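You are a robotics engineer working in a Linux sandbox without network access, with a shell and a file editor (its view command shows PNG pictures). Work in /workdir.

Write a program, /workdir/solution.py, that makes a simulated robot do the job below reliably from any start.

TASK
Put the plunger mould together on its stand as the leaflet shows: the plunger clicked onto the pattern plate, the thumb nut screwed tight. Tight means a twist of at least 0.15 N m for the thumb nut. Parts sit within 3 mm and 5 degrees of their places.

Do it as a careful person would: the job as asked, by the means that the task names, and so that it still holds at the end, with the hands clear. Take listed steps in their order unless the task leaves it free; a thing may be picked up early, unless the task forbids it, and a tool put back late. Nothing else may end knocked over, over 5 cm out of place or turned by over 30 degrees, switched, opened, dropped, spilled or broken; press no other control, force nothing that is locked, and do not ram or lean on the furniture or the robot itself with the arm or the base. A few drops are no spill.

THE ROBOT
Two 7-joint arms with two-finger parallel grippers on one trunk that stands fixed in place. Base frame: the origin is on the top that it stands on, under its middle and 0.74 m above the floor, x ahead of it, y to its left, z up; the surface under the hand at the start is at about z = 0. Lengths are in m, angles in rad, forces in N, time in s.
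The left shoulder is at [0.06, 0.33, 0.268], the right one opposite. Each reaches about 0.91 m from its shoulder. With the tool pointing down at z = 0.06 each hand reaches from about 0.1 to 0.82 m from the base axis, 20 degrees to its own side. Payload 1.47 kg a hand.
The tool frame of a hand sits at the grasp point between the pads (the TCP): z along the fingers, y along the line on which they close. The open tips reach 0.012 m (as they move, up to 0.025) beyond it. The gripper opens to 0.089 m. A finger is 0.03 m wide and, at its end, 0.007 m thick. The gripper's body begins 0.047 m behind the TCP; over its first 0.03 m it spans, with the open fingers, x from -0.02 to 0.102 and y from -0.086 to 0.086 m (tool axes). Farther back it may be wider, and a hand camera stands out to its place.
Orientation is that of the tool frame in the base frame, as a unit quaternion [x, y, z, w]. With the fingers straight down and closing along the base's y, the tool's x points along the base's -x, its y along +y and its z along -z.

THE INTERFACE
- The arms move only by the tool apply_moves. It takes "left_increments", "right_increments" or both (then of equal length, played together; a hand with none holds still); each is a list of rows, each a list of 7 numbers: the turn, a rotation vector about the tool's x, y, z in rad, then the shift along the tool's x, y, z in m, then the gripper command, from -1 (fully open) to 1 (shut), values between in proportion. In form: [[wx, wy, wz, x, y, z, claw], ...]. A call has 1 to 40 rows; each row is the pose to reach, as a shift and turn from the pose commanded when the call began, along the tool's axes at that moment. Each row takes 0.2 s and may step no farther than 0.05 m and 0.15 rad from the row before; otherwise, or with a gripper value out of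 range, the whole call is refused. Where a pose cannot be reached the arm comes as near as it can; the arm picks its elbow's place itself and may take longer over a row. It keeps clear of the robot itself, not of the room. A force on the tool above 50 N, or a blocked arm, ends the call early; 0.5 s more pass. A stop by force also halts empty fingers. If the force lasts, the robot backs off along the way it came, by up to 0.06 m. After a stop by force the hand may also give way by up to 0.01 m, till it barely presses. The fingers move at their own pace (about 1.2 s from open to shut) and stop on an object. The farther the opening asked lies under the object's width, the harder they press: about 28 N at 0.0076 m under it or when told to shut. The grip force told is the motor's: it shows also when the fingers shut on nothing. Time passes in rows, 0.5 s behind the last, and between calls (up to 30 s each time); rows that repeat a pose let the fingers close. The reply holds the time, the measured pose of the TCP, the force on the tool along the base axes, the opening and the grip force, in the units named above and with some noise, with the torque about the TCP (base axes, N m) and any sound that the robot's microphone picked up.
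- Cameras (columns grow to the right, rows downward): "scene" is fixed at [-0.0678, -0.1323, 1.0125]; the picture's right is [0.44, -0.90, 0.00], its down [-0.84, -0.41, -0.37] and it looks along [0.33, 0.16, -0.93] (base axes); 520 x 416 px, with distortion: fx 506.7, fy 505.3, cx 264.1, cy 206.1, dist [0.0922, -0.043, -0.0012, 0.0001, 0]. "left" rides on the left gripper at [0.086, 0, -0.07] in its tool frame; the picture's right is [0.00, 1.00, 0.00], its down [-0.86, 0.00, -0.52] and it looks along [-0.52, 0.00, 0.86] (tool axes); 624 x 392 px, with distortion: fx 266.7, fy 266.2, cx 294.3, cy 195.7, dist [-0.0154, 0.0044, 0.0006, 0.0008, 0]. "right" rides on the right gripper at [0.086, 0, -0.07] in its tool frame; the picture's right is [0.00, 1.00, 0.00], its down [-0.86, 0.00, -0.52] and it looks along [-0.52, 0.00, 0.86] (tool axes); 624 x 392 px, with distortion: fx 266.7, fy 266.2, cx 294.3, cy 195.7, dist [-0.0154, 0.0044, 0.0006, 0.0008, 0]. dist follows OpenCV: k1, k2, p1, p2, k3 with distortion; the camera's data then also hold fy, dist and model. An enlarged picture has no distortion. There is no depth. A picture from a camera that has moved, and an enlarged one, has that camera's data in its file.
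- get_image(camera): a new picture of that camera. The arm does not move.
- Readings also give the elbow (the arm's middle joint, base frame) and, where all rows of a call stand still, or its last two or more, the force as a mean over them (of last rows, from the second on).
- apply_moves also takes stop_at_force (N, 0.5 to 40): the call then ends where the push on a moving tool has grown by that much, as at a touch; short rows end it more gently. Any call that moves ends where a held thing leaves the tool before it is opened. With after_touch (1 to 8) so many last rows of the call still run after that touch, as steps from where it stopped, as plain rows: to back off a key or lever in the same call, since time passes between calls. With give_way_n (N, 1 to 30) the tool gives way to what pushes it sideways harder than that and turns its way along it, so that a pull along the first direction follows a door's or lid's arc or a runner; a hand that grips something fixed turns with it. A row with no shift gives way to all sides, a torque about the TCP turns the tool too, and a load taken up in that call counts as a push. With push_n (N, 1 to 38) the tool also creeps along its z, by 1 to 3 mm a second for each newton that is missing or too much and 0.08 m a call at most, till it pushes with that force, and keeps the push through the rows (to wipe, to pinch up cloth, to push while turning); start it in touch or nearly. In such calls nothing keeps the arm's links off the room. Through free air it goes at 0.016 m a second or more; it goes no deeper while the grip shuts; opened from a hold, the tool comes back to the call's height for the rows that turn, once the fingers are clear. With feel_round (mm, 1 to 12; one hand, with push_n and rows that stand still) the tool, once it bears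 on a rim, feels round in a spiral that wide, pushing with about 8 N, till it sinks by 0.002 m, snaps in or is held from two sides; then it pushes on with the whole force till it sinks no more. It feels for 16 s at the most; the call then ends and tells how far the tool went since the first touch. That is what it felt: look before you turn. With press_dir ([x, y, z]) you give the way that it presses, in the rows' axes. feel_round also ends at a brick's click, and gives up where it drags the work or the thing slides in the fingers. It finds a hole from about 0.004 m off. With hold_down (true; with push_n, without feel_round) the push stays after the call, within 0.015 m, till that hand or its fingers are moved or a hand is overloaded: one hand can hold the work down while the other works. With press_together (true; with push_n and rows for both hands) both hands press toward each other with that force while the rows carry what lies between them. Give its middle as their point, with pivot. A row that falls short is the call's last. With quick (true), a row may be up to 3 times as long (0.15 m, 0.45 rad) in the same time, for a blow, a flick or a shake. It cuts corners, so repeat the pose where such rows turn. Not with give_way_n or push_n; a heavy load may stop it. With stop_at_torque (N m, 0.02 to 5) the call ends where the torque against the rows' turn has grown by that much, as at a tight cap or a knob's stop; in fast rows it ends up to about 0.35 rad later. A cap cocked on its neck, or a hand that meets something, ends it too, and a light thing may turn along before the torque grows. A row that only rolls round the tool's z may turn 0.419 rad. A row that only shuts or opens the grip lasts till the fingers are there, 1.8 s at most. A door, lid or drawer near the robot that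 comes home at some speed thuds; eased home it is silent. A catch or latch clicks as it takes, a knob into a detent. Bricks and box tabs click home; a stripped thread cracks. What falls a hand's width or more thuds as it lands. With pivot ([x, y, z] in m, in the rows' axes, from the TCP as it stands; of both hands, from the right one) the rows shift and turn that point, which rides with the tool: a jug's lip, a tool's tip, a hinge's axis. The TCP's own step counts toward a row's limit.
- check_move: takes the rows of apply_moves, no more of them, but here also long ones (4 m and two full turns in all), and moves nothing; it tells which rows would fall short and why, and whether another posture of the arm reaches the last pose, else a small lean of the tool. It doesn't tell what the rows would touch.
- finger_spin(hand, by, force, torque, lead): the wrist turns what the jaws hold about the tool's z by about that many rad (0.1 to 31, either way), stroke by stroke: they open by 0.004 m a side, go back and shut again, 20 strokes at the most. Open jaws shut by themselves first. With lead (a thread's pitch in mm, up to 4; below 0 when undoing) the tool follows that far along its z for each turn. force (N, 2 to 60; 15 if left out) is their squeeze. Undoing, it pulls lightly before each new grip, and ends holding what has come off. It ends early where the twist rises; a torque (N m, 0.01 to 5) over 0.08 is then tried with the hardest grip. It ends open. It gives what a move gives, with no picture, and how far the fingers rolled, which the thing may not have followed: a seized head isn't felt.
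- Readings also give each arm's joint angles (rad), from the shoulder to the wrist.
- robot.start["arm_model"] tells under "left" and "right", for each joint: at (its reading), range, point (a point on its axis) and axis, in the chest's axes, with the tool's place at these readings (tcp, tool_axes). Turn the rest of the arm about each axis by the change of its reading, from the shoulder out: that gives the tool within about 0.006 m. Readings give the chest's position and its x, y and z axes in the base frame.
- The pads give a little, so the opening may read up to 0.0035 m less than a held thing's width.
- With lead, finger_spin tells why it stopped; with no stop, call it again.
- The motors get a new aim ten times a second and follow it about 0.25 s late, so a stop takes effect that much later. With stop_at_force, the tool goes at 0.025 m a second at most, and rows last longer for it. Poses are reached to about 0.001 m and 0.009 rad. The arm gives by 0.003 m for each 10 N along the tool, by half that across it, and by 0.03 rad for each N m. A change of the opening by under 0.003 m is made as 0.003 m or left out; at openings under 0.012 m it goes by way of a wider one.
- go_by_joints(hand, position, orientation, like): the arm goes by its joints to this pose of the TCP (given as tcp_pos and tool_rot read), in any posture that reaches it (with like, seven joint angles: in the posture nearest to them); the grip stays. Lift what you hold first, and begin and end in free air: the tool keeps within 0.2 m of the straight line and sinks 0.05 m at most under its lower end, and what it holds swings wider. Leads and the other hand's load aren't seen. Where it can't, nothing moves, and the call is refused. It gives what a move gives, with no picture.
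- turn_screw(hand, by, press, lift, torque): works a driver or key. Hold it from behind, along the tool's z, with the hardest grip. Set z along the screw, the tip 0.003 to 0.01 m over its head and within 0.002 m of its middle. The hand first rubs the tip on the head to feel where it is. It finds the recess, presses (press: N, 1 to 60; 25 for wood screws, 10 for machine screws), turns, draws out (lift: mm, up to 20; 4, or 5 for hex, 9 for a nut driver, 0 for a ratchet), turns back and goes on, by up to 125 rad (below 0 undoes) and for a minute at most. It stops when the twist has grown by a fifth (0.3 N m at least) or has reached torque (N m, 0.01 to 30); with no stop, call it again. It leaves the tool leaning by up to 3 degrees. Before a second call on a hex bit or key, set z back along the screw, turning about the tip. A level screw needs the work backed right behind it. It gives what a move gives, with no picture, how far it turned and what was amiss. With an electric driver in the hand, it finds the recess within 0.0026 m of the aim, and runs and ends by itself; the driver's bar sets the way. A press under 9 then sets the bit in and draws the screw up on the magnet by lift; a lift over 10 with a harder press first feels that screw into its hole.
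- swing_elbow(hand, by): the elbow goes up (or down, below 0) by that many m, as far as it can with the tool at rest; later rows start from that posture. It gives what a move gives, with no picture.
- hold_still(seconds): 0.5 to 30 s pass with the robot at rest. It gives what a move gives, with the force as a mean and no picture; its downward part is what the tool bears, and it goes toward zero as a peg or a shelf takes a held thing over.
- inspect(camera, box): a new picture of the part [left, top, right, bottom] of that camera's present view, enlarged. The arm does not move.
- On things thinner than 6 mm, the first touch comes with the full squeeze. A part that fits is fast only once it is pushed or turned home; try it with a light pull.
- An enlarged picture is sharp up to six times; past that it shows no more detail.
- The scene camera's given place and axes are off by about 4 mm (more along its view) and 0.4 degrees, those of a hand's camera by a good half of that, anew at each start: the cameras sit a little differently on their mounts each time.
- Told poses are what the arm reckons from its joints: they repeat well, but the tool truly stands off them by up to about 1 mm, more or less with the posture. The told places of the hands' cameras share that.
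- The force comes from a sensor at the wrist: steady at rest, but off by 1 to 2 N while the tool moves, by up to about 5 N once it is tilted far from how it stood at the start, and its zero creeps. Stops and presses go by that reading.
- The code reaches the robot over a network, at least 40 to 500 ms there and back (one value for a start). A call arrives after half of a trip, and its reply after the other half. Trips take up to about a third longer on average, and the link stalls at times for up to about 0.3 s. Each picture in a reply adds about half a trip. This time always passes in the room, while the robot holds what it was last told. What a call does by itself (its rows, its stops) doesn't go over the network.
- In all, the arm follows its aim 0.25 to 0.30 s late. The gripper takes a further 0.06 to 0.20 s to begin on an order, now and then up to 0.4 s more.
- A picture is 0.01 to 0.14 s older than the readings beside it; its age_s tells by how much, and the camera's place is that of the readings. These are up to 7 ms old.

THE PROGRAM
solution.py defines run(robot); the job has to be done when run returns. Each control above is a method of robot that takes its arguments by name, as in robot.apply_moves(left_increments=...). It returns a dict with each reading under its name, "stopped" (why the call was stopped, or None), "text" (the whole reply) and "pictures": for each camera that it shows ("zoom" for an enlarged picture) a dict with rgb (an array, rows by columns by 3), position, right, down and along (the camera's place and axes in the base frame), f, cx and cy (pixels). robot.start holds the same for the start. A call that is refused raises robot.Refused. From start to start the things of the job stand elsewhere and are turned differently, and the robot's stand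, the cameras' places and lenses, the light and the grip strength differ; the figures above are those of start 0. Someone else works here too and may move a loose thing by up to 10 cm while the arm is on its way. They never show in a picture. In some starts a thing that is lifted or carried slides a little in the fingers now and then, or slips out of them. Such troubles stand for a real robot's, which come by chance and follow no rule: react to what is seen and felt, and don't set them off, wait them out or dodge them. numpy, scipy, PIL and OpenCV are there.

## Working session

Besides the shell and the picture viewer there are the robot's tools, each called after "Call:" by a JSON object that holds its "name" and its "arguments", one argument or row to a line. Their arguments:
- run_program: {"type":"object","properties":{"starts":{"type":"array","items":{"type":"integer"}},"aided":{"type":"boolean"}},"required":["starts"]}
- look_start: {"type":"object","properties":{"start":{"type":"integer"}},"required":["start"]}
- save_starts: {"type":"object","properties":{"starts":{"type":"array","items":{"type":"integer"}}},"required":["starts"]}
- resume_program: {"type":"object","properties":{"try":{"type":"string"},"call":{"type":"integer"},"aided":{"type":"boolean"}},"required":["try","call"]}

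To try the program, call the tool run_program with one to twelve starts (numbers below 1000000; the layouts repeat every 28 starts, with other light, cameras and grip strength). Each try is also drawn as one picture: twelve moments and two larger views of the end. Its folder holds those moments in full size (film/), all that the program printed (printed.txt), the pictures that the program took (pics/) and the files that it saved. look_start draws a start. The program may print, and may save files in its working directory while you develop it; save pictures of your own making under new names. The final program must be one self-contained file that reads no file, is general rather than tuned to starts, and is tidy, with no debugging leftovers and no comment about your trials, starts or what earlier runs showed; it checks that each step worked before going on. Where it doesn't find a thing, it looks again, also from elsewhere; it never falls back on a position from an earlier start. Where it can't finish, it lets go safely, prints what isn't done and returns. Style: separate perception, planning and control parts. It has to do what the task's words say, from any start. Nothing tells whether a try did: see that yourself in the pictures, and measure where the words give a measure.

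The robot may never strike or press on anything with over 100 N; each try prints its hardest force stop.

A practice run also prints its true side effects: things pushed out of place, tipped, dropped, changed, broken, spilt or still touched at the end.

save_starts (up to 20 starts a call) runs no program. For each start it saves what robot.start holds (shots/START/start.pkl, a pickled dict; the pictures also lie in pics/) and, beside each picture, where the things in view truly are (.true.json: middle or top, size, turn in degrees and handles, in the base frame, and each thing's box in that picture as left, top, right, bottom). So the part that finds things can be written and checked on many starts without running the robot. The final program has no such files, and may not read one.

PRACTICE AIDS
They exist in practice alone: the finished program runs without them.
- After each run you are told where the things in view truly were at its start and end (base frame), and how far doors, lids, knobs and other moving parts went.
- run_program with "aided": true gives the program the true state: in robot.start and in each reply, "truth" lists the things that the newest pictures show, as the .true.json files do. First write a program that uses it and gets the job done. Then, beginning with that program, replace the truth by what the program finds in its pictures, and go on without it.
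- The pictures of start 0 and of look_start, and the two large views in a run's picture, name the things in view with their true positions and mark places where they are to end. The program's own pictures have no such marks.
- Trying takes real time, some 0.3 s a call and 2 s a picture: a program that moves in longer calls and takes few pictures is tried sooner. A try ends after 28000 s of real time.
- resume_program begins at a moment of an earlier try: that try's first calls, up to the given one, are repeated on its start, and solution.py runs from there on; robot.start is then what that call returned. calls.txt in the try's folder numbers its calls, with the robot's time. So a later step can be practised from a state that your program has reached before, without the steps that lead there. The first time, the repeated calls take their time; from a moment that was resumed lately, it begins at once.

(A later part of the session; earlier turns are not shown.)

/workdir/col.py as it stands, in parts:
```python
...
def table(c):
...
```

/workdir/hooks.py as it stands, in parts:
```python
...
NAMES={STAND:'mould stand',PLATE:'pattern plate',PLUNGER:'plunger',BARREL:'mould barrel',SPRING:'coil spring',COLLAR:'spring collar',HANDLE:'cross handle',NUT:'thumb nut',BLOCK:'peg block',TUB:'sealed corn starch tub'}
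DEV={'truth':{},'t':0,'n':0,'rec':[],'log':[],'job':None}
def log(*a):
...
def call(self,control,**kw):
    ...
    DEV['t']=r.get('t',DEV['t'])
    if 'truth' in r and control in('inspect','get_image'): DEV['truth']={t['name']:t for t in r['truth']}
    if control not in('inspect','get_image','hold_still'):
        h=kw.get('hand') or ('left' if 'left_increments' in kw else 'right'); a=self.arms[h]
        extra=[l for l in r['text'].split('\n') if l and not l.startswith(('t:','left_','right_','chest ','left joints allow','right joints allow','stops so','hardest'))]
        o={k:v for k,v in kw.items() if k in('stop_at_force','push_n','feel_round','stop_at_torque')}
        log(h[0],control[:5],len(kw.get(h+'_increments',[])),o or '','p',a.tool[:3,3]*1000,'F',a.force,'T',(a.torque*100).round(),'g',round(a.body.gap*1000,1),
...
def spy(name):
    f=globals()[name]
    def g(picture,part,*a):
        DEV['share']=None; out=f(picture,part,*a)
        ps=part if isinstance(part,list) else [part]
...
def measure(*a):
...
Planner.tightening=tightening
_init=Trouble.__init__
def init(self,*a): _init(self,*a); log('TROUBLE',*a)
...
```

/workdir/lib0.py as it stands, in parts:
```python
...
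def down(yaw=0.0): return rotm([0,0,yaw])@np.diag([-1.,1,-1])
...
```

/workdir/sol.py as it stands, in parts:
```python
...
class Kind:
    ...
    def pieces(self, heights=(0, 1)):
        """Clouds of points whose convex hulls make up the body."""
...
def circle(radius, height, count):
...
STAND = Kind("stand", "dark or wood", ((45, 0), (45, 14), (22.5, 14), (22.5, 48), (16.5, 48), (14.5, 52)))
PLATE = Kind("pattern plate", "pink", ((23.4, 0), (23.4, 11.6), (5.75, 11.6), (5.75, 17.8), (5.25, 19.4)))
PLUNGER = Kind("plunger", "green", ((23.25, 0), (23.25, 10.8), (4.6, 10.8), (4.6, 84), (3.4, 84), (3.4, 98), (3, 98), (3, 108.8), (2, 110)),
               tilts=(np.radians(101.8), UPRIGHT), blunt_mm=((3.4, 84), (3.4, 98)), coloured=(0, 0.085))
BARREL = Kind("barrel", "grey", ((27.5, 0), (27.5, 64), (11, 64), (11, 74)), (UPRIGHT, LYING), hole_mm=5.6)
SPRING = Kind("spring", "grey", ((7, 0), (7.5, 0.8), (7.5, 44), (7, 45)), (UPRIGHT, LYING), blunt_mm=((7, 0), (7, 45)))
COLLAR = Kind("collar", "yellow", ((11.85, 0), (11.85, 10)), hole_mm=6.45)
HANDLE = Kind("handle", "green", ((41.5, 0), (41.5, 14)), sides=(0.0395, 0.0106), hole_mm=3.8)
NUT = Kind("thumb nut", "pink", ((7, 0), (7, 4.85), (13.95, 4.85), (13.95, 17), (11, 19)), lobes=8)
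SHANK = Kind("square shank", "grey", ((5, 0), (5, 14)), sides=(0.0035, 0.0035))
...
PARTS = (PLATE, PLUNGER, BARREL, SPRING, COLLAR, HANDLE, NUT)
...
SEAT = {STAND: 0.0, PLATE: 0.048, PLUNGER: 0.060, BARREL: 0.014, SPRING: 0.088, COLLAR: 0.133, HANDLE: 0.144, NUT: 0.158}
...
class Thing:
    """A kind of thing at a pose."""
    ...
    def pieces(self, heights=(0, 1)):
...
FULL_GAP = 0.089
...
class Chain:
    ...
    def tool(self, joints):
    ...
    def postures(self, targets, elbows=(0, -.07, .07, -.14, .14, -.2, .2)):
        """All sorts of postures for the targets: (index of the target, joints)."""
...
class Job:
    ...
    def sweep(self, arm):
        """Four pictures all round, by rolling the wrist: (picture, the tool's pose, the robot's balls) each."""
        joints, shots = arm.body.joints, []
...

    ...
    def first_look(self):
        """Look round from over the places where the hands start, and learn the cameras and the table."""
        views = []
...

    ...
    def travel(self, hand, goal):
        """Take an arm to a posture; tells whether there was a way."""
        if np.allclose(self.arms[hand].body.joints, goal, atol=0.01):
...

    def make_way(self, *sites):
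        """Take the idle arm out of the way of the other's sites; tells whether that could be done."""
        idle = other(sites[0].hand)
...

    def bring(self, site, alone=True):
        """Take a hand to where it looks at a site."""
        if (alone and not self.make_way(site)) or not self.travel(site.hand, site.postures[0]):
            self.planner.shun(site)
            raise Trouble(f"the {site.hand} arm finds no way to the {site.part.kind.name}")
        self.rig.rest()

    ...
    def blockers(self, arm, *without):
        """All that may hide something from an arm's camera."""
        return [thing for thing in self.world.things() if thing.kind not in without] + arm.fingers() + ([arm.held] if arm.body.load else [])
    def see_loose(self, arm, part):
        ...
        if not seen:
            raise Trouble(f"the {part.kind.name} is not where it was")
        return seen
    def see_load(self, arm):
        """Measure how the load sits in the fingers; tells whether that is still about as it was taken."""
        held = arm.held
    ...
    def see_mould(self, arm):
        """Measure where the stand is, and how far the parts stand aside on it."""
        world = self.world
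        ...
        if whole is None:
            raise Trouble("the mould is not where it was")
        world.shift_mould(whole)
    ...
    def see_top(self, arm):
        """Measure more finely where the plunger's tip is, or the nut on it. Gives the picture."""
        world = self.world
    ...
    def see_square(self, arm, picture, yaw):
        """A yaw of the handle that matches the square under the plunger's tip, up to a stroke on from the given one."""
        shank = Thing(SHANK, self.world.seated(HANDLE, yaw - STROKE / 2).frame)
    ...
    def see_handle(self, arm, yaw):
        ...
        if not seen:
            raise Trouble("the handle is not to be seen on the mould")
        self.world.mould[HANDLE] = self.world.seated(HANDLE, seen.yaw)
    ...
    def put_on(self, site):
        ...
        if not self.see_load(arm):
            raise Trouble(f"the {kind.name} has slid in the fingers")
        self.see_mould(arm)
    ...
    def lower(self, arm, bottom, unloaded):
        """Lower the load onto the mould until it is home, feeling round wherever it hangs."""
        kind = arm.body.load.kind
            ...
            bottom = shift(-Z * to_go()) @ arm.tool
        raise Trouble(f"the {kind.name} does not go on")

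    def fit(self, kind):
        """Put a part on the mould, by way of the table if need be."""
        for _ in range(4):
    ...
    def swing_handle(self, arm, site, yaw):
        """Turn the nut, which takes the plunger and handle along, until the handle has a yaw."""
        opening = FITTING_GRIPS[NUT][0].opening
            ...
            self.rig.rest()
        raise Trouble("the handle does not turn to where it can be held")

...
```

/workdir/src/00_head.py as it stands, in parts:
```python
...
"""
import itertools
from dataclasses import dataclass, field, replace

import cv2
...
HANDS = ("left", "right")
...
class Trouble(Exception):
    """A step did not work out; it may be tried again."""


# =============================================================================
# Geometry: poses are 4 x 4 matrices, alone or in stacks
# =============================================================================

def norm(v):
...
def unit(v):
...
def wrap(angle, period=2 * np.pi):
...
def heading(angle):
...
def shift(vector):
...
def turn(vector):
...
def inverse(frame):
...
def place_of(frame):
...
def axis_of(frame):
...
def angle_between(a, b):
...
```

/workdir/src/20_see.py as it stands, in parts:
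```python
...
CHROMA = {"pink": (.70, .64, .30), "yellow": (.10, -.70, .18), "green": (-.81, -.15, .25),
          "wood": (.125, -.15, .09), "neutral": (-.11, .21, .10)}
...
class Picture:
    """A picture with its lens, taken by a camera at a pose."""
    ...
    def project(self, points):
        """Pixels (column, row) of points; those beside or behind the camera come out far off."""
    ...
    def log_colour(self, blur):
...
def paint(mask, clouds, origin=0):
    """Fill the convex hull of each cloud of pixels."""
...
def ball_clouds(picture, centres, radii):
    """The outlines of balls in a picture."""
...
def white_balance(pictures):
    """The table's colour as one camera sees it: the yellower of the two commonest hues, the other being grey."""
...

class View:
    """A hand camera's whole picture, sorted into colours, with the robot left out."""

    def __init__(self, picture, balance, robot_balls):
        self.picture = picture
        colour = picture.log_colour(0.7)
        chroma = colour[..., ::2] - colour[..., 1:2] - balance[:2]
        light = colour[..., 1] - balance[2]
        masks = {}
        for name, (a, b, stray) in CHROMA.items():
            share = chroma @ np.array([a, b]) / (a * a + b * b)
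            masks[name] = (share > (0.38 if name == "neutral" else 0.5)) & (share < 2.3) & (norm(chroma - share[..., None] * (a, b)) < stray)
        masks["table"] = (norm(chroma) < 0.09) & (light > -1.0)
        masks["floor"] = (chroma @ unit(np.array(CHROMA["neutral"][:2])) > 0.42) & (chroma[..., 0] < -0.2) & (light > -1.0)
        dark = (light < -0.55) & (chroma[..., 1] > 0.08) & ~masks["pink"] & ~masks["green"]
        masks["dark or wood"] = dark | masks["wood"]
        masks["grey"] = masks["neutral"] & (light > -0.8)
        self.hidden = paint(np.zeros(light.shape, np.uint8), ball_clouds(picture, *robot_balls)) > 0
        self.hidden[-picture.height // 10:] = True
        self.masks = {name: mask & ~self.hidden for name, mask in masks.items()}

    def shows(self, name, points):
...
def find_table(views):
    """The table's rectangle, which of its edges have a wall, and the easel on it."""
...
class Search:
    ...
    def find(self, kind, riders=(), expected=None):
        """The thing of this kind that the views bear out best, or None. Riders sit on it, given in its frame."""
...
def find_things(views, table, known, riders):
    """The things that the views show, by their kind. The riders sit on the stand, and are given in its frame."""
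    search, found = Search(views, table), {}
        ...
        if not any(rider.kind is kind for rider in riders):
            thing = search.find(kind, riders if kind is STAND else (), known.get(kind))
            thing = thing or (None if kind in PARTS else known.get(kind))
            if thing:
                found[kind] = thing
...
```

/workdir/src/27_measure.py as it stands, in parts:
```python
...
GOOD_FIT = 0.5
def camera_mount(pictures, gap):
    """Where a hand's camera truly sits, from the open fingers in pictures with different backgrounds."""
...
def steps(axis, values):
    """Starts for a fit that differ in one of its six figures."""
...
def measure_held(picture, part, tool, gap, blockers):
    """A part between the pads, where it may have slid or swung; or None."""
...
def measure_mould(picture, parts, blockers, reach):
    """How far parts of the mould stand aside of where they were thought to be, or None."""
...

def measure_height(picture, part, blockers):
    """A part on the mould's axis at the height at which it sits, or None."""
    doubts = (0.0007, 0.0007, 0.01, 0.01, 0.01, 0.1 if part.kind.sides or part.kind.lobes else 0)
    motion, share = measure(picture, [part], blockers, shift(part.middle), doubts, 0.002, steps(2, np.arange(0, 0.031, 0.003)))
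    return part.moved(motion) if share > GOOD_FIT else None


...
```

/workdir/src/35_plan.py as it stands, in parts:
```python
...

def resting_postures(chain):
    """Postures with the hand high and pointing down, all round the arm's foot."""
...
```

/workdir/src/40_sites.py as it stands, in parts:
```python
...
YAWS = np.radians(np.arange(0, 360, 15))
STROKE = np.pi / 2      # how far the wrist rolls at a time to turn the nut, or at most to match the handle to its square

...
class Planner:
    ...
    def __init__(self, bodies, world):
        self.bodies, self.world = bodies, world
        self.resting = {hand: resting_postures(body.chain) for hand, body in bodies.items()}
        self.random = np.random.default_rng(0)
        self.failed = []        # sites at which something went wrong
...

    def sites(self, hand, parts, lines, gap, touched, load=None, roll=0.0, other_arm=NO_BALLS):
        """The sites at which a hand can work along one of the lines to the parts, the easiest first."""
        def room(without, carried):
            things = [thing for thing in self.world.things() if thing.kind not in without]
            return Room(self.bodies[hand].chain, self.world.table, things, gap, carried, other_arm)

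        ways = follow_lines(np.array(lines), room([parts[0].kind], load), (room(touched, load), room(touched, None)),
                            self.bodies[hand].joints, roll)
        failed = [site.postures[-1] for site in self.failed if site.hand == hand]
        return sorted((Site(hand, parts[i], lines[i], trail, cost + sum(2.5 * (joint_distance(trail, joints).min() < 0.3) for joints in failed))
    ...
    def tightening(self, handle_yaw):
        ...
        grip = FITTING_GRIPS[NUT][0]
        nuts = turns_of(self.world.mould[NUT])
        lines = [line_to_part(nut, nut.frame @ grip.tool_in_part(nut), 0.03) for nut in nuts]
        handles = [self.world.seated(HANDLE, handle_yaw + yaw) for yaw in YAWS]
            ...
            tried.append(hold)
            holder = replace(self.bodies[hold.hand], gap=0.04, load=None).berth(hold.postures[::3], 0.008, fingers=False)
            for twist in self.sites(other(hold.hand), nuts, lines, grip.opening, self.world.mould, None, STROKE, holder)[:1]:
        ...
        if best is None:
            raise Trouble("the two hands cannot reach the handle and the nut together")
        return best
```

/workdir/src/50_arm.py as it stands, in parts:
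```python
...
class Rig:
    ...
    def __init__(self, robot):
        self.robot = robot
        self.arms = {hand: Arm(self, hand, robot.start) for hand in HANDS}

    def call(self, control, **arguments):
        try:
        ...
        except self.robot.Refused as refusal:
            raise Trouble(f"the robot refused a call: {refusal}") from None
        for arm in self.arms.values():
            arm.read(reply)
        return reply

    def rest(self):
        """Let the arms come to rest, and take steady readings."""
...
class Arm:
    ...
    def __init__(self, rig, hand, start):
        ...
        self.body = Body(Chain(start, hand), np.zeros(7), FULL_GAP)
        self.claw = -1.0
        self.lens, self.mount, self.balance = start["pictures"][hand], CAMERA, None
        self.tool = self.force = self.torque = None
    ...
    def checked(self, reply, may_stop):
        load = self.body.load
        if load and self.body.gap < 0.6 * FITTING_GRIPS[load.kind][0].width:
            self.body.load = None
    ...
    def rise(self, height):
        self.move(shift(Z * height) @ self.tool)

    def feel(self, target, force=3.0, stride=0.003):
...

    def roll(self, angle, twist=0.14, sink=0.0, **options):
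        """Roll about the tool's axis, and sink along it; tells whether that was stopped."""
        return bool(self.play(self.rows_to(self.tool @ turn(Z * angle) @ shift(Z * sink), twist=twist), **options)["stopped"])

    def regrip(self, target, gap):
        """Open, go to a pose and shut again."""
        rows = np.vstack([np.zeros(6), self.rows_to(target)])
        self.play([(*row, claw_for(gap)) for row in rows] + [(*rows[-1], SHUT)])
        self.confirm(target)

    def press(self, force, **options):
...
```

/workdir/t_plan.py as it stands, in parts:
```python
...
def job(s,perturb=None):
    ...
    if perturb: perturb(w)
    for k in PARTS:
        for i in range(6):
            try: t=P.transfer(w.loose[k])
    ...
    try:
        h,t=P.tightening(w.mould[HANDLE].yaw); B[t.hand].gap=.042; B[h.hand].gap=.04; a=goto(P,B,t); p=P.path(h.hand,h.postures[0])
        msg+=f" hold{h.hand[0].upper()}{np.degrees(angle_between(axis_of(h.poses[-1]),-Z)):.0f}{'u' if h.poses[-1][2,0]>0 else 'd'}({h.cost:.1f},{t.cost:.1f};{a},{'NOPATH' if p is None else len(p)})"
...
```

```bash
cd /workdir; cat > src/60_job.py <<'E'


# =============================================================================
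# The job
# =============================================================================

TRIES = 16
TIGHT = 0.26            # the twist that the nut is given (N m)
PITCH = 0.001           # of the nut's thread
THREAD = 0.0055         # how far over its seat the nut is when it has just caught
HANDLE_PLAY = 0.13      # how far the handle turns either way on its square
NUT_OPENING, HANDLE_OPENING = 0.042, 0.04
# How far over its seat a part may be when the hand has lowered it.
HOME = {PLATE: 0.002, PLUNGER: 0.0055, BARREL: 0.003, SPRING: 0.003, COLLAR: 0.003, HANDLE: 0.003, NUT: 0.0105}
# How far over its seat a part may seem in a picture without hanging on something.
SEEMS_HOME = {PLATE: 0.0035, PLUNGER: np.inf, BARREL: 0.01, SPRING: np.inf, COLLAR: 0.007, HANDLE: 0.008, NUT: np.inf}


class Job:
    def __init__(self, robot):
        self.rig = Rig(robot)
        self.arms = self.rig.arms
        self.world = self.planner = self.site = None
        self.lookouts = {}
        self.stand_settled = self.clicked = self.tight = False

    # ---- Looking round ----

    def sweep(self, arm):
        """Four pictures all round, by rolling the wrist: (picture, the tool's pose, the robot's balls) each."""
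        joints, shots = arm.body.joints, []
        for roll in np.copysign(1, joints[6]) * (np.clip(abs(joints[6]), 1.8, 2.9) - np.arange(4) * np.pi / 2):
            arm.follow([arm.body.joints, np.r_[joints[:6], roll]])
            shots.append((arm.picture(), arm.tool, self.rig.robot_balls()))
        return shots

    @staticmethod
    def views_of(arm, shots):
        return [View(Picture(data, tool @ arm.mount), arm.balance, balls) for data, tool, balls in shots]

    def first_look(self):
        """Look round from over the places where the hands start, and learn the cameras and the table."""
        views = []
        for arm in self.arms.values():
            arm.open(FULL_GAP)
            arm.rise(max(0.36 - arm.tool[2, 3], 0))
            self.lookouts[arm.hand] = arm.body.joints
        for arm in self.arms.values():
            shots = self.sweep(arm)
            arm.mount = camera_mount([data for data, _, _ in shots], arm.body.gap)
            arm.balance = white_balance([Picture(data, tool @ arm.mount) for data, tool, _ in shots])
            views += self.views_of(arm, shots)
        self.world = World(find_table(views), {}, {})
        self.planner = Planner({hand: arm.body for hand, arm in self.arms.items()}, self.world)
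        self.take_stock(views)
        if not self.world.mould or any(kind not in self.world.loose for kind in PARTS):
            self.look_round(elsewhere=True)

    def go_up(self, elsewhere=False):
        """Take the hands to where they first looked round from, or to other high places."""
        for hand in sorted(HANDS, key=lambda hand: -self.arms[hand].tool[2, 3]):
            goals = itertools.chain([] if elsewhere else [self.lookouts[hand]], itertools.islice(self.planner.lookouts(hand), 4))
            if any(self.travel(hand, goal) for goal in goals):
                self.arms[hand].open(FULL_GAP)

    def look_round(self, elsewhere):
        self.go_up(elsewhere)
        self.take_stock([view for hand, arm in self.arms.items() if self.planner.can_roll(hand, arm.body.joints)
                         for view in self.views_of(arm, self.sweep(arm))])

    def take_stock(self, views):
        """Note where the views show the things. What they do not show is taken to be where it was."""
        world = self.world
        known = world.mould.get(STAND)
        riders = [part.moved(inverse(known.frame)) for kind, part in world.mould.items() if kind is not STAND]
        world.loose = find_things(views, world.table, {**world.loose, **world.mould}, riders)
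        stand = world.loose.pop(STAND, None)
        if stand and not known:
            world.mould[STAND] = stand
        elif stand and norm(stand.middle - known.middle) > 0.006:
            world.shift_mould(stand.middle - known.middle)

    # ---- Getting about ----

    def travel(self, hand, goal):
        """Take an arm to a posture; tells whether there was a way."""
        if np.allclose(self.arms[hand].body.joints, goal, atol=0.01):
            return True
        path = self.planner.path(hand, goal)
        try:
            if path is not None:
                self.arms[hand].follow(path)
        except Refusal:
            return False
        return path is not None

    def make_way(self, *sites):
        """Take the idle arm out of the way of the other's sites; tells whether that could be done."""
        idle = other(sites[0].hand)
        return any(self.travel(idle, goal) for goal in self.planner.retreats(idle, np.vstack([site.postures for site in sites])))

    def bring(self, site, alone=True):
        """Take a hand to where it looks at a site."""
        self.site = site
        if (alone and not self.make_way(site)) or not self.travel(site.hand, site.postures[0]):
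            raise Trouble(f"the {site.hand} arm finds no way to the {site.part.kind.name}")
        self.rig.rest()

    def lift_clear(self, arm):
        for _ in range(8):
            if not self.planner.is_clear(arm.hand):
                arm.rise(0.03)

    # ---- Looking closely ----

    def blockers(self, arm, *without):
        """All that may hide something from an arm's camera."""
        return [thing for thing in self.world.things() if thing.kind not in without] + arm.fingers() + ([arm.held] if arm.body.load else [])

    def see_loose(self, arm, part):
        """Measure and note where a loose part is."""
        picture, blockers = arm.close_up(corners_of(part), 0.014), self.blockers(arm, part.kind)
        del self.world.loose[part.kind]
        seen = (measure_hanging if self.world.is_over_mould(part) else measure_resting)(picture, part, blockers)
        if not seen or not has_colour(picture, arm.balance, seen):
            raise Trouble(f"the {part.kind.name} is not where it was")
        self.world.loose[part.kind] = seen
        return seen

    def see_load(self, arm):
        """Measure how the load sits in the fingers; tells whether that is still about as it was taken."""
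        held = arm.held
        picture = arm.close_up(corners_of(held), 0.01)
        seen = measure_held(picture, held, arm.tool, arm.body.gap, self.world.things())
        if seen:
            arm.body.load = seen.moved(inverse(arm.tool))
        if held.kind is SPRING and not seen:
            return True
        return seen and angle_between(axis_of(seen.frame), axis_of(held.frame)) < (0.05 if held.kind is NUT else 0.2)

    def see_mould(self, arm):
        """Measure where the stand is, and how far the parts stand aside on it."""
        world = self.world
        picture = arm.close_up(np.concatenate([corners_of(part) for part in world.mould.values()]), 0.012)
        rounds = [kind for kind in world.mould if kind not in (SPRING, HANDLE, NUT)]

        def aside(kinds, reach):
            return measure_mould(picture, [world.mould[kind] for kind in kinds], self.blockers(arm, *kinds), reach)

        whole = aside(rounds, 0.012)
        if whole is None:
            raise Trouble("the mould is not where it was")
        world.shift_mould(whole)
        if rounds[1:]:
            stand, parts = aside(rounds[:1], 0.002), aside(rounds[1:], 0.002)
            if stand is not None and parts is not None:
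                world.shift_mould(stand)
                world.shift_mould(parts - stand, but=STAND)
        if rounds[-1] is PLATE and arm.body.load and not has_colour(picture, arm.balance, world.mould[PLATE]):
            del world.mould[PLATE]
            raise Trouble("the pattern plate is no longer on the stand")

    def see_top(self, arm):
        """Measure more finely where the plunger's tip is, or the nut on it. Gives the picture."""
        world = self.world
        part = world.mould.get(NUT) or world.mould[PLUNGER]
        picture = arm.close_up(np.array([world.top(), world.top() - 0.03 * Z]), 0.016)
        aside = measure_mould(picture, [part], self.blockers(arm, part.kind), 0.002)
        if aside is not None:
            world.shift_mould(aside, but=STAND)
        elif part.kind is NUT and not has_colour(picture, arm.balance, part):
            del world.mould[NUT]
            raise Trouble("the thumb nut is no longer on the plunger")
        return picture

    def see_square(self, arm, picture, yaw):
        """A yaw of the handle that matches the square under the plunger's tip, up to a stroke on from the given one."""
        shank = Thing(SHANK, self.world.seated(HANDLE, yaw - STROKE / 2).frame)
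        return (measure_yaw(picture, shank, self.blockers(arm), np.pi / 2) or shank).yaw

    def see_handle(self, arm, yaw):
        """The handle as it is turned on the mould; of its two yaws, that nearer to the given one."""
        handle = self.world.seated(HANDLE, yaw)
        picture = arm.close_up(circle(HANDLE.radius, 0, 12) + handle.top, 0.008)
        seen = measure_yaw(picture, handle, self.blockers(arm, HANDLE), np.pi)
        if not seen:
            raise Trouble("the handle is not to be seen on the mould")
        return self.world.seated(HANDLE, seen.yaw)

    def see_seated(self, arm, part, felt_home):
        """Look whether a part sits on the mould, and note it there; or as loose if it hangs too high."""
        world, kind = self.world, part.kind
        rise = 0.015 if felt_home else np.clip(world.top()[2] - SEAT[kind], 0.006, 0.065)
        world.mould.pop(kind, None)
        picture = arm.close_up(np.r_[corners_of(part), corners_of(part) + rise * Z], 0.012)
        seen = measure_height(picture, part, self.blockers(arm), rise, any_yaw=not felt_home)
        if not (seen or felt_home) or not has_colour(picture, arm.balance, seen or part):
            raise Trouble(f"the {kind.name} is not in sight")
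        if seen and (seen.frame[2, 3] - SEAT[kind] > SEEMS_HOME[kind] or (kind is PLUNGER and not self.clicked)):
            world.loose[kind] = seen
        else:
            world.mould[kind] = Thing(kind, shift(place_of(part.frame)) @ turn(Z * (seen or part).yaw))

    def look_on_mould(self, kind):
        """Look whether a part that is not on the table has got onto the mould."""
        grip, site = self.planner.viewpoint(kind)
        arm = self.arms[site.hand]
        arm.open(grip.opening)
        self.bring(site)
        self.see_mould(arm)
        self.see_seated(arm, self.let_go_at(kind), felt_home=False)

    def let_go_at(self, kind, yaw=0.0):
        """A part where the hand leaves it on the mould."""
        return self.world.seated(kind, yaw).moved(shift(Z * THREAD * (kind is NUT)))

    # ---- Moving a part ----

    def grasp(self, arm, tool, width, name):
        """Come up to a thing that is between the open fingers at a pose, and shut on it."""
        if arm.feel(tool, stride=0.004):
            raise Trouble(f"the fingers met something at the {name}")
        arm.shut()
        if abs(arm.body.gap - width) > 0.003:
            raise Trouble(f"the fingers missed the {name}")

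    def take(self, site, grip):
        arm, world = self.arms[site.hand], self.world
        arm.open(grip.opening)
        self.bring(site)
        part = self.see_loose(arm, site.part)
        look, hover, bottom = line_to_part(part, placing(grip.load(site.part), part, site.poses[-1]), world.lift(part))
        arm.move(hover)
        self.grasp(arm, bottom, grip.width, part.kind.name)
        load = world.loose.pop(part.kind).moved(inverse(arm.tool))
        arm.body.load, arm.grip = load.moved(shift(-Y * load.middle[1])), grip
        arm.move(hover)
        arm.move(look)

    def put_down(self, site):
        arm = self.arms[site.hand]
        self.bring(site)
        self.see_load(arm)
        look, hover, bottom = line_to_part(site.part, placing(arm.body.load, site.part, site.poses[-1]), self.world.lift(site.part))
        arm.move(hover)
        unloaded = arm.force
        if not arm.feel(shift(Z * 0.005) @ bottom):
            arm.feel(shift(Z * -0.004) @ bottom, 2.0, 0.001)
        arm.ease(unloaded)
        arm.open(arm.grip.opening)
        self.world.loose[site.part.kind] = site.part
        arm.move(hover)
        arm.move(look)

    def put_on(self, site):
        arm, kind, world = self.arms[site.hand], site.part.kind, self.world
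        yaw = site.part.yaw
        self.bring(site)
        if not self.see_load(arm):
            raise Trouble(f"the {kind.name} has slid in the fingers")
        self.see_mould(arm)
        if PLUNGER in world.mould:
            picture = self.see_top(arm)
            yaw = self.see_square(arm, picture, yaw) if kind is HANDLE else yaw
        goal = world.seated(kind, yaw)
        _, hover, bottom = line_to_seat(goal, placing(arm.body.load, goal, site.poses[-1]), world.top(), arm.grip.opening)
        arm.move(hover)
        arm.feel(shift(Z * (world.top()[2] + 0.004 - SEAT[kind])) @ bottom, stride=0.005)
        unloaded = arm.force
        self.rig.sounds.clear()
        self.lower(arm, bottom, unloaded)
        if kind is PLUNGER:
            self.click(arm)
        world.mould[kind], arm.body.load = self.let_go_at(kind, arm.held.yaw), None
        if kind is NUT:
            arm.press(6)
            arm.roll(STROKE, push_n=6)
        arm.ease(unloaded)
        if kind is PLUNGER:
            self.centre(arm, place_of(bottom))
        arm.open(arm.grip.opening)
        arm.rise(hover[2, 3] - arm.tool[2, 3])
        self.rig.rest()
        self.see_seated(arm, world.mould[kind], felt_home=True)

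    def lower(self, arm, bottom, unloaded):
        """Lower the load onto the mould until it is home, feeling round wherever it hangs."""
        kind = arm.body.load.kind

        def to_go():
            return arm.held.frame[2, 3] - SEAT[kind]

        for attempt in range(6):
            arm.feel(shift(Z * -0.002) @ bottom, 3.0, 0.002)
            if attempt and to_go() > HOME[kind]:
                self.see_load(arm)
            if to_go() < HOME[kind]:
                return
            if kind is HANDLE and to_go() < 0.0155:
                arm.press(5)
                arm.roll(STROKE if attempt % 2 else -STROKE, 0.1, push_n=5)
            else:
                arm.press(8, feel_round=4)
            arm.ease(unloaded)
            bottom = shift(-Z * to_go()) @ arm.tool
        raise Trouble(f"the {kind.name} does not go on")

    def click(self, arm):
        """Press the plunger onto the plate until it is heard to take."""
        for force, options in ((25, {}), (33, {}), (28, {"feel_round": 3})):
            arm.press(force, **options)
            if any("snap" in sound or "click" in sound for sound in self.rig.sounds):
                self.clicked = True
                return
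        raise Trouble("the plunger does not click onto the plate")

    def centre(self, arm, aimed):
        """With the plunger in the fingers, taken there by aiming at a point, set the plate in the stand's middle."""
        aside = self.world.off_centre()
        if norm(aside) > 0.0007:
            middle = shift((aimed - aside - place_of(arm.tool)) * (1, 1, 0)) @ arm.tool
            arm.move(shift(Z * 0.002) @ middle)
            arm.feel(middle, 2.0, 0.001)
            self.world.shift_mould(-aside, but=STAND)

    def fit(self, kind):
        """Put a part on the mould, by way of the table if need be."""
        if kind not in self.world.loose:
            self.look_on_mould(kind)
        for _ in range(7):
            if kind in self.world.mould:
                return
            transfer = self.planner.transfer(self.world.loose[kind])
            self.make_way(transfer.pick, transfer.drop)
            self.take(transfer.pick, transfer.grip)
            (self.put_on if transfer.final else self.put_down)(transfer.drop)
        raise Trouble(f"the {kind.name} does not get onto the mould")

    def settle_stand(self):
        """If the hands cannot work well where the stand is, set it a little aside."""
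        found = self.planner.stand_shift()
        if found:
            grip, site, by = found
            arm = self.arms[site.hand]
            arm.open(grip.opening)
            self.bring(site)
            self.see_mould(arm)
            _, hover, bottom = shift(self.world.top() - site.part.top) @ site.poses
            arm.move(hover)
            self.grasp(arm, bottom, grip.width, STAND.name)
            self.stand_settled = True
            if not arm.feel(shift(Z * 0.005) @ bottom, 15.0, 0.001):
                arm.feel(shift(by + Z * 0.005) @ bottom, 8.0)
            moved = (place_of(arm.tool) - place_of(bottom)) * (1, 1, 0)
            arm.move(shift(moved) @ bottom)
            self.world.shift_mould(moved)
            arm.open(grip.opening)
            arm.move(shift(moved) @ hover)
        self.stand_settled = True

    # ---- Screwing the nut tight ----

    def over_nut(self, arm, site):
        """From where it looks, bring the open hand down round the nut. Gives the tool's pose there."""
        self.see_top(arm)
        bottom = shift((self.world.top() - site.part.top) * (1, 1, 0) + 0.001 * Z) @ site.poses[-1]
        arm.move(shift(Z * 0.03) @ bottom)
        self.grasp(arm, bottom, FITTING_GRIPS[NUT][0].width, NUT.name)
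        return bottom

    def swing_handle(self, arm, site, yaw):
        """Turn the nut, which takes the plunger and handle along, until the handle has a yaw."""
        for _ in range(5):
            self.see_mould(arm)
            handle = self.world.mould[HANDLE] = self.see_handle(arm, yaw)
            if abs(wrap(handle.yaw - yaw)) < 0.12:
                return
            to_go = (handle.yaw - yaw) % np.pi
            bottom, strokes = self.over_nut(arm, site), int(np.ceil(to_go / STROKE))
            for _ in range(strokes):
                arm.regrip(bottom, NUT_OPENING)
                arm.roll(to_go / strokes)
            arm.open(NUT_OPENING)
            arm.rise(0.03)
            arm.move(site.poses[0])
            self.rig.rest()
        raise Trouble("the handle does not turn to where it can be held")

    def screw(self, arm, bottom):
        """Turn the nut stroke by stroke, first with a light push, until it takes the twist."""
        arm.roll(STROKE, push_n=4, stop_at_torque=0.2)
        for _ in range(45):
            unloaded = arm.regrip(bottom, NUT_OPENING)
            if arm.roll(STROKE, 0.14, stop_at_torque=0.2) and self.wrench(arm, bottom, unloaded):
                return
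            nut = self.world.mould[NUT]
            self.world.mould[NUT] = nut.moved(shift(-Z * min(PITCH * STROKE / (2 * np.pi), nut.frame[2, 3] - SEAT[NUT])))
        raise Trouble("the thumb nut does not get tight")

    @staticmethod
    def wrench(arm, bottom, unloaded):
        """Turn on in small steps to the end of the stroke; tells whether the nut then took the twist."""
        while abs(arm.miss(bottom)[2]) < STROKE:
            arm.play([(0, 0, 0.03, 0, 0, 0)])
            if (arm.torque - unloaded)[2] > TIGHT:
                return True
        return False

    def tighten(self):
        """One hand holds the handle while the other screws the nut down on it."""
        hold, twist = self.planner.tightening(self.world.mould[HANDLE].yaw)
        holder, turner = self.arms[hold.hand], self.arms[twist.hand]
        turner.open(NUT_OPENING)
        self.bring(twist)
        self.swing_handle(turner, twist, hold.part.yaw)
        holder.open(HANDLE_OPENING)
        self.bring(hold)
        self.see_mould(holder)
        look, near, held = self.world.mould[HANDLE].frame @ inverse(hold.part.frame) @ hold.poses
        holder.move(near)
        try:
            self.grasp(holder, held, FITTING_GRIPS[HANDLE][0].width, HANDLE.name)
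            self.bring(twist, alone=False)
            self.screw(turner, self.over_nut(turner, twist))
            turner.roll(-HANDLE_PLAY - 0.04, 0.04)
        finally:
            turner.open(NUT_OPENING)
            self.lift_clear(turner)
            holder.open(HANDLE_OPENING)
            holder.move(near)
            holder.move(look)
        self.rig.rest()
        nut = self.world.mould[NUT] = self.world.seated(NUT)
        self.see_mould(holder)
        seen = measure_height(holder.close_up(corners_of(nut), 0.015), nut, self.blockers(holder, NUT), 0.009)
        if seen and seen.frame[2, 3] - SEAT[NUT] > 0.004:
            raise Trouble("the thumb nut binds before it is home")
        self.tight = True

    # ---- The whole job ----

    def carry_on(self):
        """Do all that is left of the job."""
        if not self.world:
            self.first_look()
        if not self.world.mould:
            raise Trouble("the stand is not in sight")
        if not self.stand_settled:
            self.settle_stand()
        for kind in PARTS:
            if kind not in self.world.mould:
                self.fit(kind)
        self.tighten()

    def free_hands(self):
        """Let go of what is not a load, lift the hands clear, the higher one first, and put loads down."""
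        for arm in sorted(self.arms.values(), key=lambda arm: -arm.tool[2, 3]):
            if arm.claw == SHUT and not arm.body.load:
                arm.open(min(arm.body.gap + 0.016, FULL_GAP))
            self.lift_clear(arm)
        for hand, arm in self.arms.items():
            if arm.body.load:
                self.put_down(self.planner.aside(hand, arm.grip))

    def recover(self, elsewhere):
        """After a step went wrong: shun its site, free the hands and see anew where things are."""
        if self.site:
            self.planner.failed.append(self.site)
            self.site = None
        if self.world:
            self.free_hands()
            self.look_round(elsewhere)

    def leave(self):
        """End with empty hands, high over the table."""
        if self.world:
            self.free_hands()
            self.go_up()

    def undone(self):
        fitted = self.world.mould if self.world else {}
        return [f"the {kind.name} is not on the mould" for kind in PARTS if kind not in fitted] + ["the thumb nut is not tight"] * (not self.tight)


def run(robot):
    job = Job(robot)
    for attempt in range(TRIES):
        try:
            if attempt:
                job.recover(elsewhere=attempt % 2 == 0)
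            job.carry_on()
            break
        except Trouble as trouble:
            print(f"A step went wrong: {trouble}.")
    for _ in range(3):
        try:
            job.leave()
            break
        except Trouble as trouble:
            print(f"While leaving: {trouble}.")
    print("Not done: " + "; ".join(job.undone()) + "." if job.undone() else "The mould is put together and the thumb nut is tight.")
E
python - <<'E'
def sub(p,*pairs):
    s=open(p).read()
    for a,b in pairs:
        assert a in s,(p,a)
        s=s.replace(a,b)
    open(p,'w').write(s)
sub('src/00_head.py',("import itertools\nfrom dataclasses import dataclass, field, replace\n","import functools\nimport itertools\nfrom dataclasses import dataclass, replace\n"),
('''    """A step did not work out; it may be tried again."""
''','''    """A step did not work out; it may be tried again."""


class Refusal(Trouble):
    """The robot refused a call, and nothing moved."""
'''))
sub('src/50_arm.py',
('''        self.arms = {hand: Arm(self, hand, robot.start) for hand in HANDS}
''','''        self.arms = {hand: Arm(self, hand, robot.start) for hand in HANDS}
        self.sounds = []
'''),
('raise Trouble(f"the robot refused','raise Refusal(f"the robot refused'),
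('''            arm.read(reply)
        return reply
''','''            arm.read(reply)
        self.sounds += [line for line in reply["text"].splitlines() if line.startswith("heard")]
        return reply
'''),
("        self.claw = -1.0\n","        self.claw, self.grip = -1.0, None\n"),
('''        if load and self.body.gap < 0.6 * FITTING_GRIPS[load.kind][0].width:''','''        if load and (self.body.gap < 0.6 * self.grip.width or "left the tool" in (reply["stopped"] or "")):'''),
('''        self.move(shift(Z * height) @ self.tool)
''','''        """Go straight up, as far as the arm can."""
        self.play(self.rows_to(shift(Z * height) @ self.tool))
'''),
('''    def roll(self, angle, twist=0.14, sink=0.0, **options):
        """Roll about the tool's axis, and sink along it; tells whether that was stopped."""
        return bool(self.play(self.rows_to(self.tool @ turn(Z * angle) @ shift(Z * sink), twist=twist), **options)["stopped"])
''','''    def roll(self, angle, twist=0.14, **options):
        """Roll about the tool's axis; tells whether that was stopped."""
        count = int(np.ceil(abs(angle) / twist))
        return bool(self.play(np.linspace(0, (0, 0, angle, 0, 0, 0), count + 1)[1:], **options)["stopped"])
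'''),
('''        """Open, go to a pose and shut again."""
        rows = np.vstack([np.zeros(6), self.rows_to(target)])
        self.play([(*row, claw_for(gap)) for row in rows] + [(*rows[-1], SHUT)])
        self.confirm(target)
''','''        """Open, go to a pose and shut again. Gives the torque that was read with open fingers."""
        self.play([(*row, claw_for(gap)) for row in np.vstack([np.zeros(6), self.rows_to(target)])])
        self.confirm(target)
        unloaded = self.torque
        self.shut()
        return unloaded
'''))
sub('src/35_plan.py',("def resting_postures(chain):","@functools.cache\ndef resting_postures(chain):"))
sub('src/20_see.py',
('''class View:
    """A hand camera's whole picture, sorted into colours, with the robot left out."""

    def __init__(self, picture, balance, robot_balls):
        self.picture = picture
        colour = picture.log_colour(0.7)
        chroma = colour[..., ::2] - colour[..., 1:2] - balance[:2]
        light = colour[..., 1] - balance[2]
        masks = {}
        for name, (a, b, stray) in CHROMA.items():
            share = chroma @ np.array([a, b]) / (a * a + b * b)
            masks[name] = (share > (0.38 if name == "neutral" else 0.5)) & (share < 2.3) & (norm(chroma - share[..., None] * (a, b)) < stray)
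        masks["table"] = (norm(chroma) < 0.09) & (light > -1.0)
        masks["floor"] = (chroma @ unit(np.array(CHROMA["neutral"][:2])) > 0.42) & (chroma[..., 0] < -0.2) & (light > -1.0)
        dark = (light < -0.55) & (chroma[..., 1] > 0.08) & ~masks["pink"] & ~masks["green"]
        masks["dark or wood"] = dark | masks["wood"]
        masks["grey"] = masks["neutral"] & (light > -0.8)
        self.hidden = paint(np.zeros(light.shape, np.uint8), ball_clouds(picture, *robot_balls)) > 0
        self.hidden[-picture.height // 10:] = True
        self.masks = {name: mask & ~self.hidden for name, mask in masks.items()}
''','''def colour_masks(picture, balance):
    """The pixels of each colour."""
    colour = picture.log_colour(0.7)
    chroma = colour[..., ::2] - colour[..., 1:2] - balance[:2]
    light = colour[..., 1] - balance[2]
    masks = {}
    for name, (a, b, stray) in CHROMA.items():
        share = chroma @ np.array([a, b]) / (a * a + b * b)
        masks[name] = (share > (0.38 if name == "neutral" else 0.5)) & (share < 2.3) & (norm(chroma - share[..., None] * (a, b)) < stray)
    masks["table"] = (norm(chroma) < 0.09) & (light > -1.0)
    masks["floor"] = (chroma @ unit(np.array(CHROMA["neutral"][:2])) > 0.42) & (chroma[..., 0] < -0.2) & (light > -1.0)
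    dark = (light < -0.55) & (chroma[..., 1] > 0.08) & ~masks["pink"] & ~masks["green"]
    masks["dark or wood"] = dark | masks["wood"]
    masks["grey"] = masks["neutral"] & (light > -0.8)
    return masks


def colour_share(picture, balance, part):
    """How much of a part's outline in a picture has the part's colour."""
    outline = paint(np.zeros(picture.rgb.shape[:2], np.uint8), [picture.project(piece) for piece in part.pieces(part.kind.coloured)]) > 0
    return np.sum(colour_masks(picture, balance)[part.kind.colour] & outline) / max(outline.sum(), 1)


def has_colour(picture, balance, part):
    """Whether a picture has a part's colour where that would be. Grey tells nothing."""
    return part.kind.colour == "grey" or colour_share(picture, balance, part) > 0.25


class View:
    """A hand camera's whole picture, sorted into colours, with the robot left out."""

    def __init__(self, picture, balance, robot_balls):
        self.picture = picture
        self.hidden = paint(np.zeros(picture.rgb.shape[:2], np.uint8), ball_clouds(picture, *robot_balls)) > 0
        self.hidden[-picture.height // 10:] = True
        self.masks = {name: mask & ~self.hidden for name, mask in colour_masks(picture, balance).items()}
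'''),
('''            thing = search.find(kind, riders if kind is STAND else (), known.get(kind))
            thing = thing or (None if kind in PARTS else known.get(kind))
''','''            thing = search.find(kind, riders if kind is STAND else (), known.get(kind)) or known.get(kind)
'''),
('''    """The things that the views show, by their kind. The riders sit on the stand, and are given in its frame."""''',
'''    """The things by their kind, where the views show them or else as known. The riders sit on the stand, in its frame."""'''))
sub('src/27_measure.py',
('''def measure_height(picture, part, blockers):
    """A part on the mould's axis at the height at which it sits, or None."""
    doubts = (0.0007, 0.0007, 0.01, 0.01, 0.01, 0.1 if part.kind.sides or part.kind.lobes else 0)
    motion, share = measure(picture, [part], blockers, shift(part.middle), doubts, 0.002, steps(2, np.arange(0, 0.031, 0.003)))
    return part.moved(motion) if share > GOOD_FIT else None
''','''def measure_height(picture, part, blockers, rise, any_yaw=False):
    """A part on the mould's axis at the height at which it sits, up to rise over the given one; or None."""
    doubts = (0.0007, 0.0007, 0.01, 0.01, 0.01, 0.1 if part.kind.sides or part.kind.lobes else 0)
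    yaws = np.arange(0, np.pi, 0.09) if any_yaw and part.kind.sides else (0,)
    starts = np.reshape(steps(2, np.arange(0, rise + 0.001, 0.003))[:, None] + steps(5, yaws), (-1, 6))
    motion, share = measure(picture, [part], blockers, shift(part.middle), doubts, 0.002, starts)
    return part.moved(motion) if share > GOOD_FIT else None


def measure_hanging(picture, part, blockers):
    """A part that hangs on the mould, or None if it is not about there."""
    doubts = (0.001, 0.001, 0.003, 0.02, 0.02, 0.1 if part.kind.sides else 0)
    motion, share = measure(picture, [part], blockers, shift(part.middle), doubts, 0.004)
    return part.moved(motion) if share > GOOD_FIT else None
'''))
sub('src/40_sites.py',
("        self.resting = {hand: resting_postures(body.chain) for hand, body in bodies.items()}\n","        self.resting = {hand: resting_postures(body.chain) for hand, body in bodies.items()}\n"),
('''    def sites(self, hand, parts, lines, gap, touched, load=None, roll=0.0, other_arm=NO_BALLS):
        """The sites at which a hand can work along one of the lines to the parts, the easiest first."""
        def room(without, carried):
            things = [thing for thing in self.world.things() if thing.kind not in without]
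            return Room(self.bodies[hand].chain, self.world.table, things, gap, carried, other_arm)

        ways = follow_lines(np.array(lines), room([parts[0].kind], load), (room(touched, load), room(touched, None)),
                            self.bodies[hand].joints, roll)
''','''    def sites(self, hand, parts, lines, gap, touched, load=None, roll=0.0, partner=None):
        """The sites at which a hand can work along one of the lines to the parts, the easiest first.

        The partner is the other arm, if that works right beside it.
        """
        def room(without, carried, other_arm):
            things = [thing for thing in self.world.things() if thing.kind not in without]
            return Room(self.bodies[hand].chain, self.world.table, things, gap, carried, other_arm)

        wide, narrow = (partner.berth(), partner.berth(hand=0.008, fingers=False)) if partner else (NO_BALLS, NO_BALLS)
        ways = follow_lines(np.array(lines), room([parts[0].kind], load, wide), (room(touched, load, narrow), room(touched, None, narrow)),
                            self.bodies[hand].joints, roll)
'''),
("        nuts = turns_of(self.world.mould[NUT])\n","        nuts = turns_of(self.world.seated(NUT))\n"),
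("holder = replace(self.bodies[hold.hand], gap=0.04, load=None).berth(hold.postures[::3], 0.008, fingers=False)","holder = replace(self.bodies[hold.hand], joints=hold.postures[-1], gap=0.03, load=None)"),
('''            raise Trouble("the two hands cannot reach the handle and the nut together")
        return best
''','''            raise Trouble("the two hands cannot reach the handle and the nut together")
        return best

    # ---- The stand's place ----

    def workload(self, stand):
        """How hard it is to build the mould on a stand that stands so."""
        fixed = {kind: thing for kind, thing in self.world.loose.items() if kind not in PARTS}
        trial, cost = Planner(self.bodies, World(self.world.table, fixed, {STAND: stand})), 0.0
        for kind in PARTS:
            cost += min((site.cost for site in trial.seats(kind).values()), default=np.inf)
            if cost == np.inf:
                return cost
            trial.world.mould[kind] = trial.world.seated(kind)
        try:
            return cost + sum(site.cost for site in trial.tightening(0.0))
        except Trouble:
            return np.inf

    def stand_shift(self):
        """A way to set the empty stand a little aside, unturned, if that makes the work much easier: (grip, site, shift)."""
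        stand = self.world.mould[STAND]
        least, best = self.workload(stand) - 4.0, None
        if least < 1.5 * self.EASY:
            return None
        posts = np.array([post for thing in self.world.loose.values() for post in posts_of(thing)] + [(0, 0, 0.06, 1)]
                         + [(*body.chain.foot[:2], 0.07, 1) for body in self.bodies.values()])
        picks = [(grip, site) for hand in HANDS for grip in GRIPS[STAND] for site in self.part_sites(hand, turns_of(stand), grip.load(stand), grip)[:40:4]]
        for by in (NUDGE * heading(bearing) for bearing in YAWS[::2]):
            there = stand.moved(shift(by))
            room = np.min(norm(there.middle[:2] - posts[:, :2]) - posts[:, 2]) - STAND.radius
            cost = self.workload(there) + 100 * max(0.03 - room, 0) if room > 0.005 else np.inf
            for grip, site in sorted(picks, key=lambda pick: pick[0].cost + pick[1].cost):
                if cost < least and self.part_sites(site.hand, [site.part.moved(shift(by))], grip.load(stand), grip):
                    least, best = cost, (grip, site, by)
        return best
'''),
("STROKE = np.pi / 2 ","NUDGE = 0.04            # how far the stand may be set aside\nSTROKE = np.pi / 2 "))
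sub('hooks.py',("'chest ',","'chest ','head pan',"),
("_init=Trouble.__init__","""_cs=colour_share
def colour_share(p,b,part):
    v=_cs(p,b,part); log('colour',part.kind.name,f'{v:.2f}'); return v
_wl=Planner.workload
def workload(self,st):
    n=len(DEV['log']); v=_wl(self,st); del DEV['log'][n:]; log('workload',st.middle*1000,f'{v:.1f}'); return v
Planner.workload=workload
_ts=Job.take_stock
def take_stock(self,views):
    _ts(self,views); T=DEV.get('alltruth',{}); m='STOCK'
    for k,n in NAMES.items():
        t={**self.world.loose,**self.world.mould}.get(k)
        if n in T and (k in self.world.loose or k is STAND or t is None):
            e=norm(t.middle-T[n]['centre'])*1000 if t else 999
            if e>6: m+=f" {k.name}: err {e:.0f} true {np.array(T[n]['centre'])*1000} tilt {T[n]['tilt']};"
    log(m)
Job.take_stock=take_stock
_init=Trouble.__init__"""),
("DEV['truth']={t['name']:t for t in r['truth']}","DEV['truth']={t['name']:t for t in r['truth']}; DEV.setdefault('alltruth',{}).update(DEV['truth'])"),
("    def g(picture,part,*a):\n        DEV['share']=None; out=f(picture,part,*a)","    def g(picture,part,*a,**k):\n        a+=tuple(k.values()); DEV['share']=None; out=f(picture,part,*a)"))
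sub('t_plan.py',("    for k in PARTS:\n        for i in range(6)","""    f=P.stand_shift()
    if f: msg+=f' STAND{f[1].hand[0]}{f[0].slant}({f[1].cost:.1f}){f[2]}'; w.shift_mould(f[2])
    for k in PARTS:
        for i in range(6)"""),
("a=goto(P,B,t); p=P.path(h.hand,h.postures[0])","a=goto(P,B,t); a+='/'+goto(P,B,h); B[h.hand].joints=h.postures[-1]; B[h.hand].gap=.022; p=P.path(t.hand,t.postures[0])"))
E
export OMP_NUM_THREADS=1 OPENBLAS_NUM_THREADS=1; python build.py hooks.py; (python t_plan.py 9 7 3 > v/p1.txt &  python t_plan.py 21 25 > v/p2.txt; wait); cat v/p1.txt v/p2.txt
```

```text
9: STANDr20(1.5)[ 0.02  -0.035  0.   ] platR12(0.6,0.3;2/w2) plunL47(1.6,2.6;w2/w3) >R0(0.8,0.4;w3/w2) barrR30(0.1,0.3;w3/w2) spriR15(0.3,0.1;2/w2) collR12(2.2,0.1;w3/w2) handR0(0.1,0.9;3/w2) nutR0(0.7,0.8;3/w3) holdL75d(0.6,1.9;w2/w2,2) 81s
7: platR0(0.3,0.1;2/2) plunL80(0.8,0.3;w2/2) >L47(1.0,2.4;2/3) >L0(0.3,0.4;2/3) barrL30(0.2,0.3;2/2) spriR0(0.2,0.2;w2/2) collL22(0.6,0.1;w2/2) handR0(1.0,0.3;w2/w2) nutR15(0.7,0.5;3/4) >R0(0.3,0.3;2/3) holdL75d(0.4,1.1;2/w2,2) 35s
3: platL0(0.2,3.8;2/2) plunL47(1.5,2.5;4/w4) >L0(0.2,2.1;w2/2) barrR30(0.3,0.6;w2/w2) spriL30(2.8,0.4;w2/w3) >R0(0.3,1.1;w2/2) collL0(1.5,0.9;2/w2) handR0(0.2,0.6;w2/w3) nutR30(4.6,1.2;w3/2) >R0(0.5,0.3;2/3) holdL75d(0.6,0.8;w2/w2,2) 41s
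21: platL22(1.1,1.5;2/2) plunL-102(2.3,0.4;3/2) >L47(1.4,2.4;2/2) >L0(0.3,3.1;2/2) barrR30(2.5,0.9;w2/w4) spriR-15(0.2,0.9;3/w2) collL22(1.6,0.7;w3/2) handL0(0.2,2.9;2/2) nutL0(2.6,2.3;3/3) holdR75d(0.9,2.3;2/w2,2) 80s
25: platR12(3.1,0.3;2/2) plunR47(1.4,2.4;3/4) >R0(0.4,0.2;3/w2) barrL30(1.1,0.5;w3/2) spriR-15(3.2,0.2;3/w4) collR0(0.4,0.1;2/2) handL0(0.4,2.7;w2/2) nutR0(0.6,0.2;2/w3) holdR75d(0.8,3.3;w2/w2,2) 32s
```

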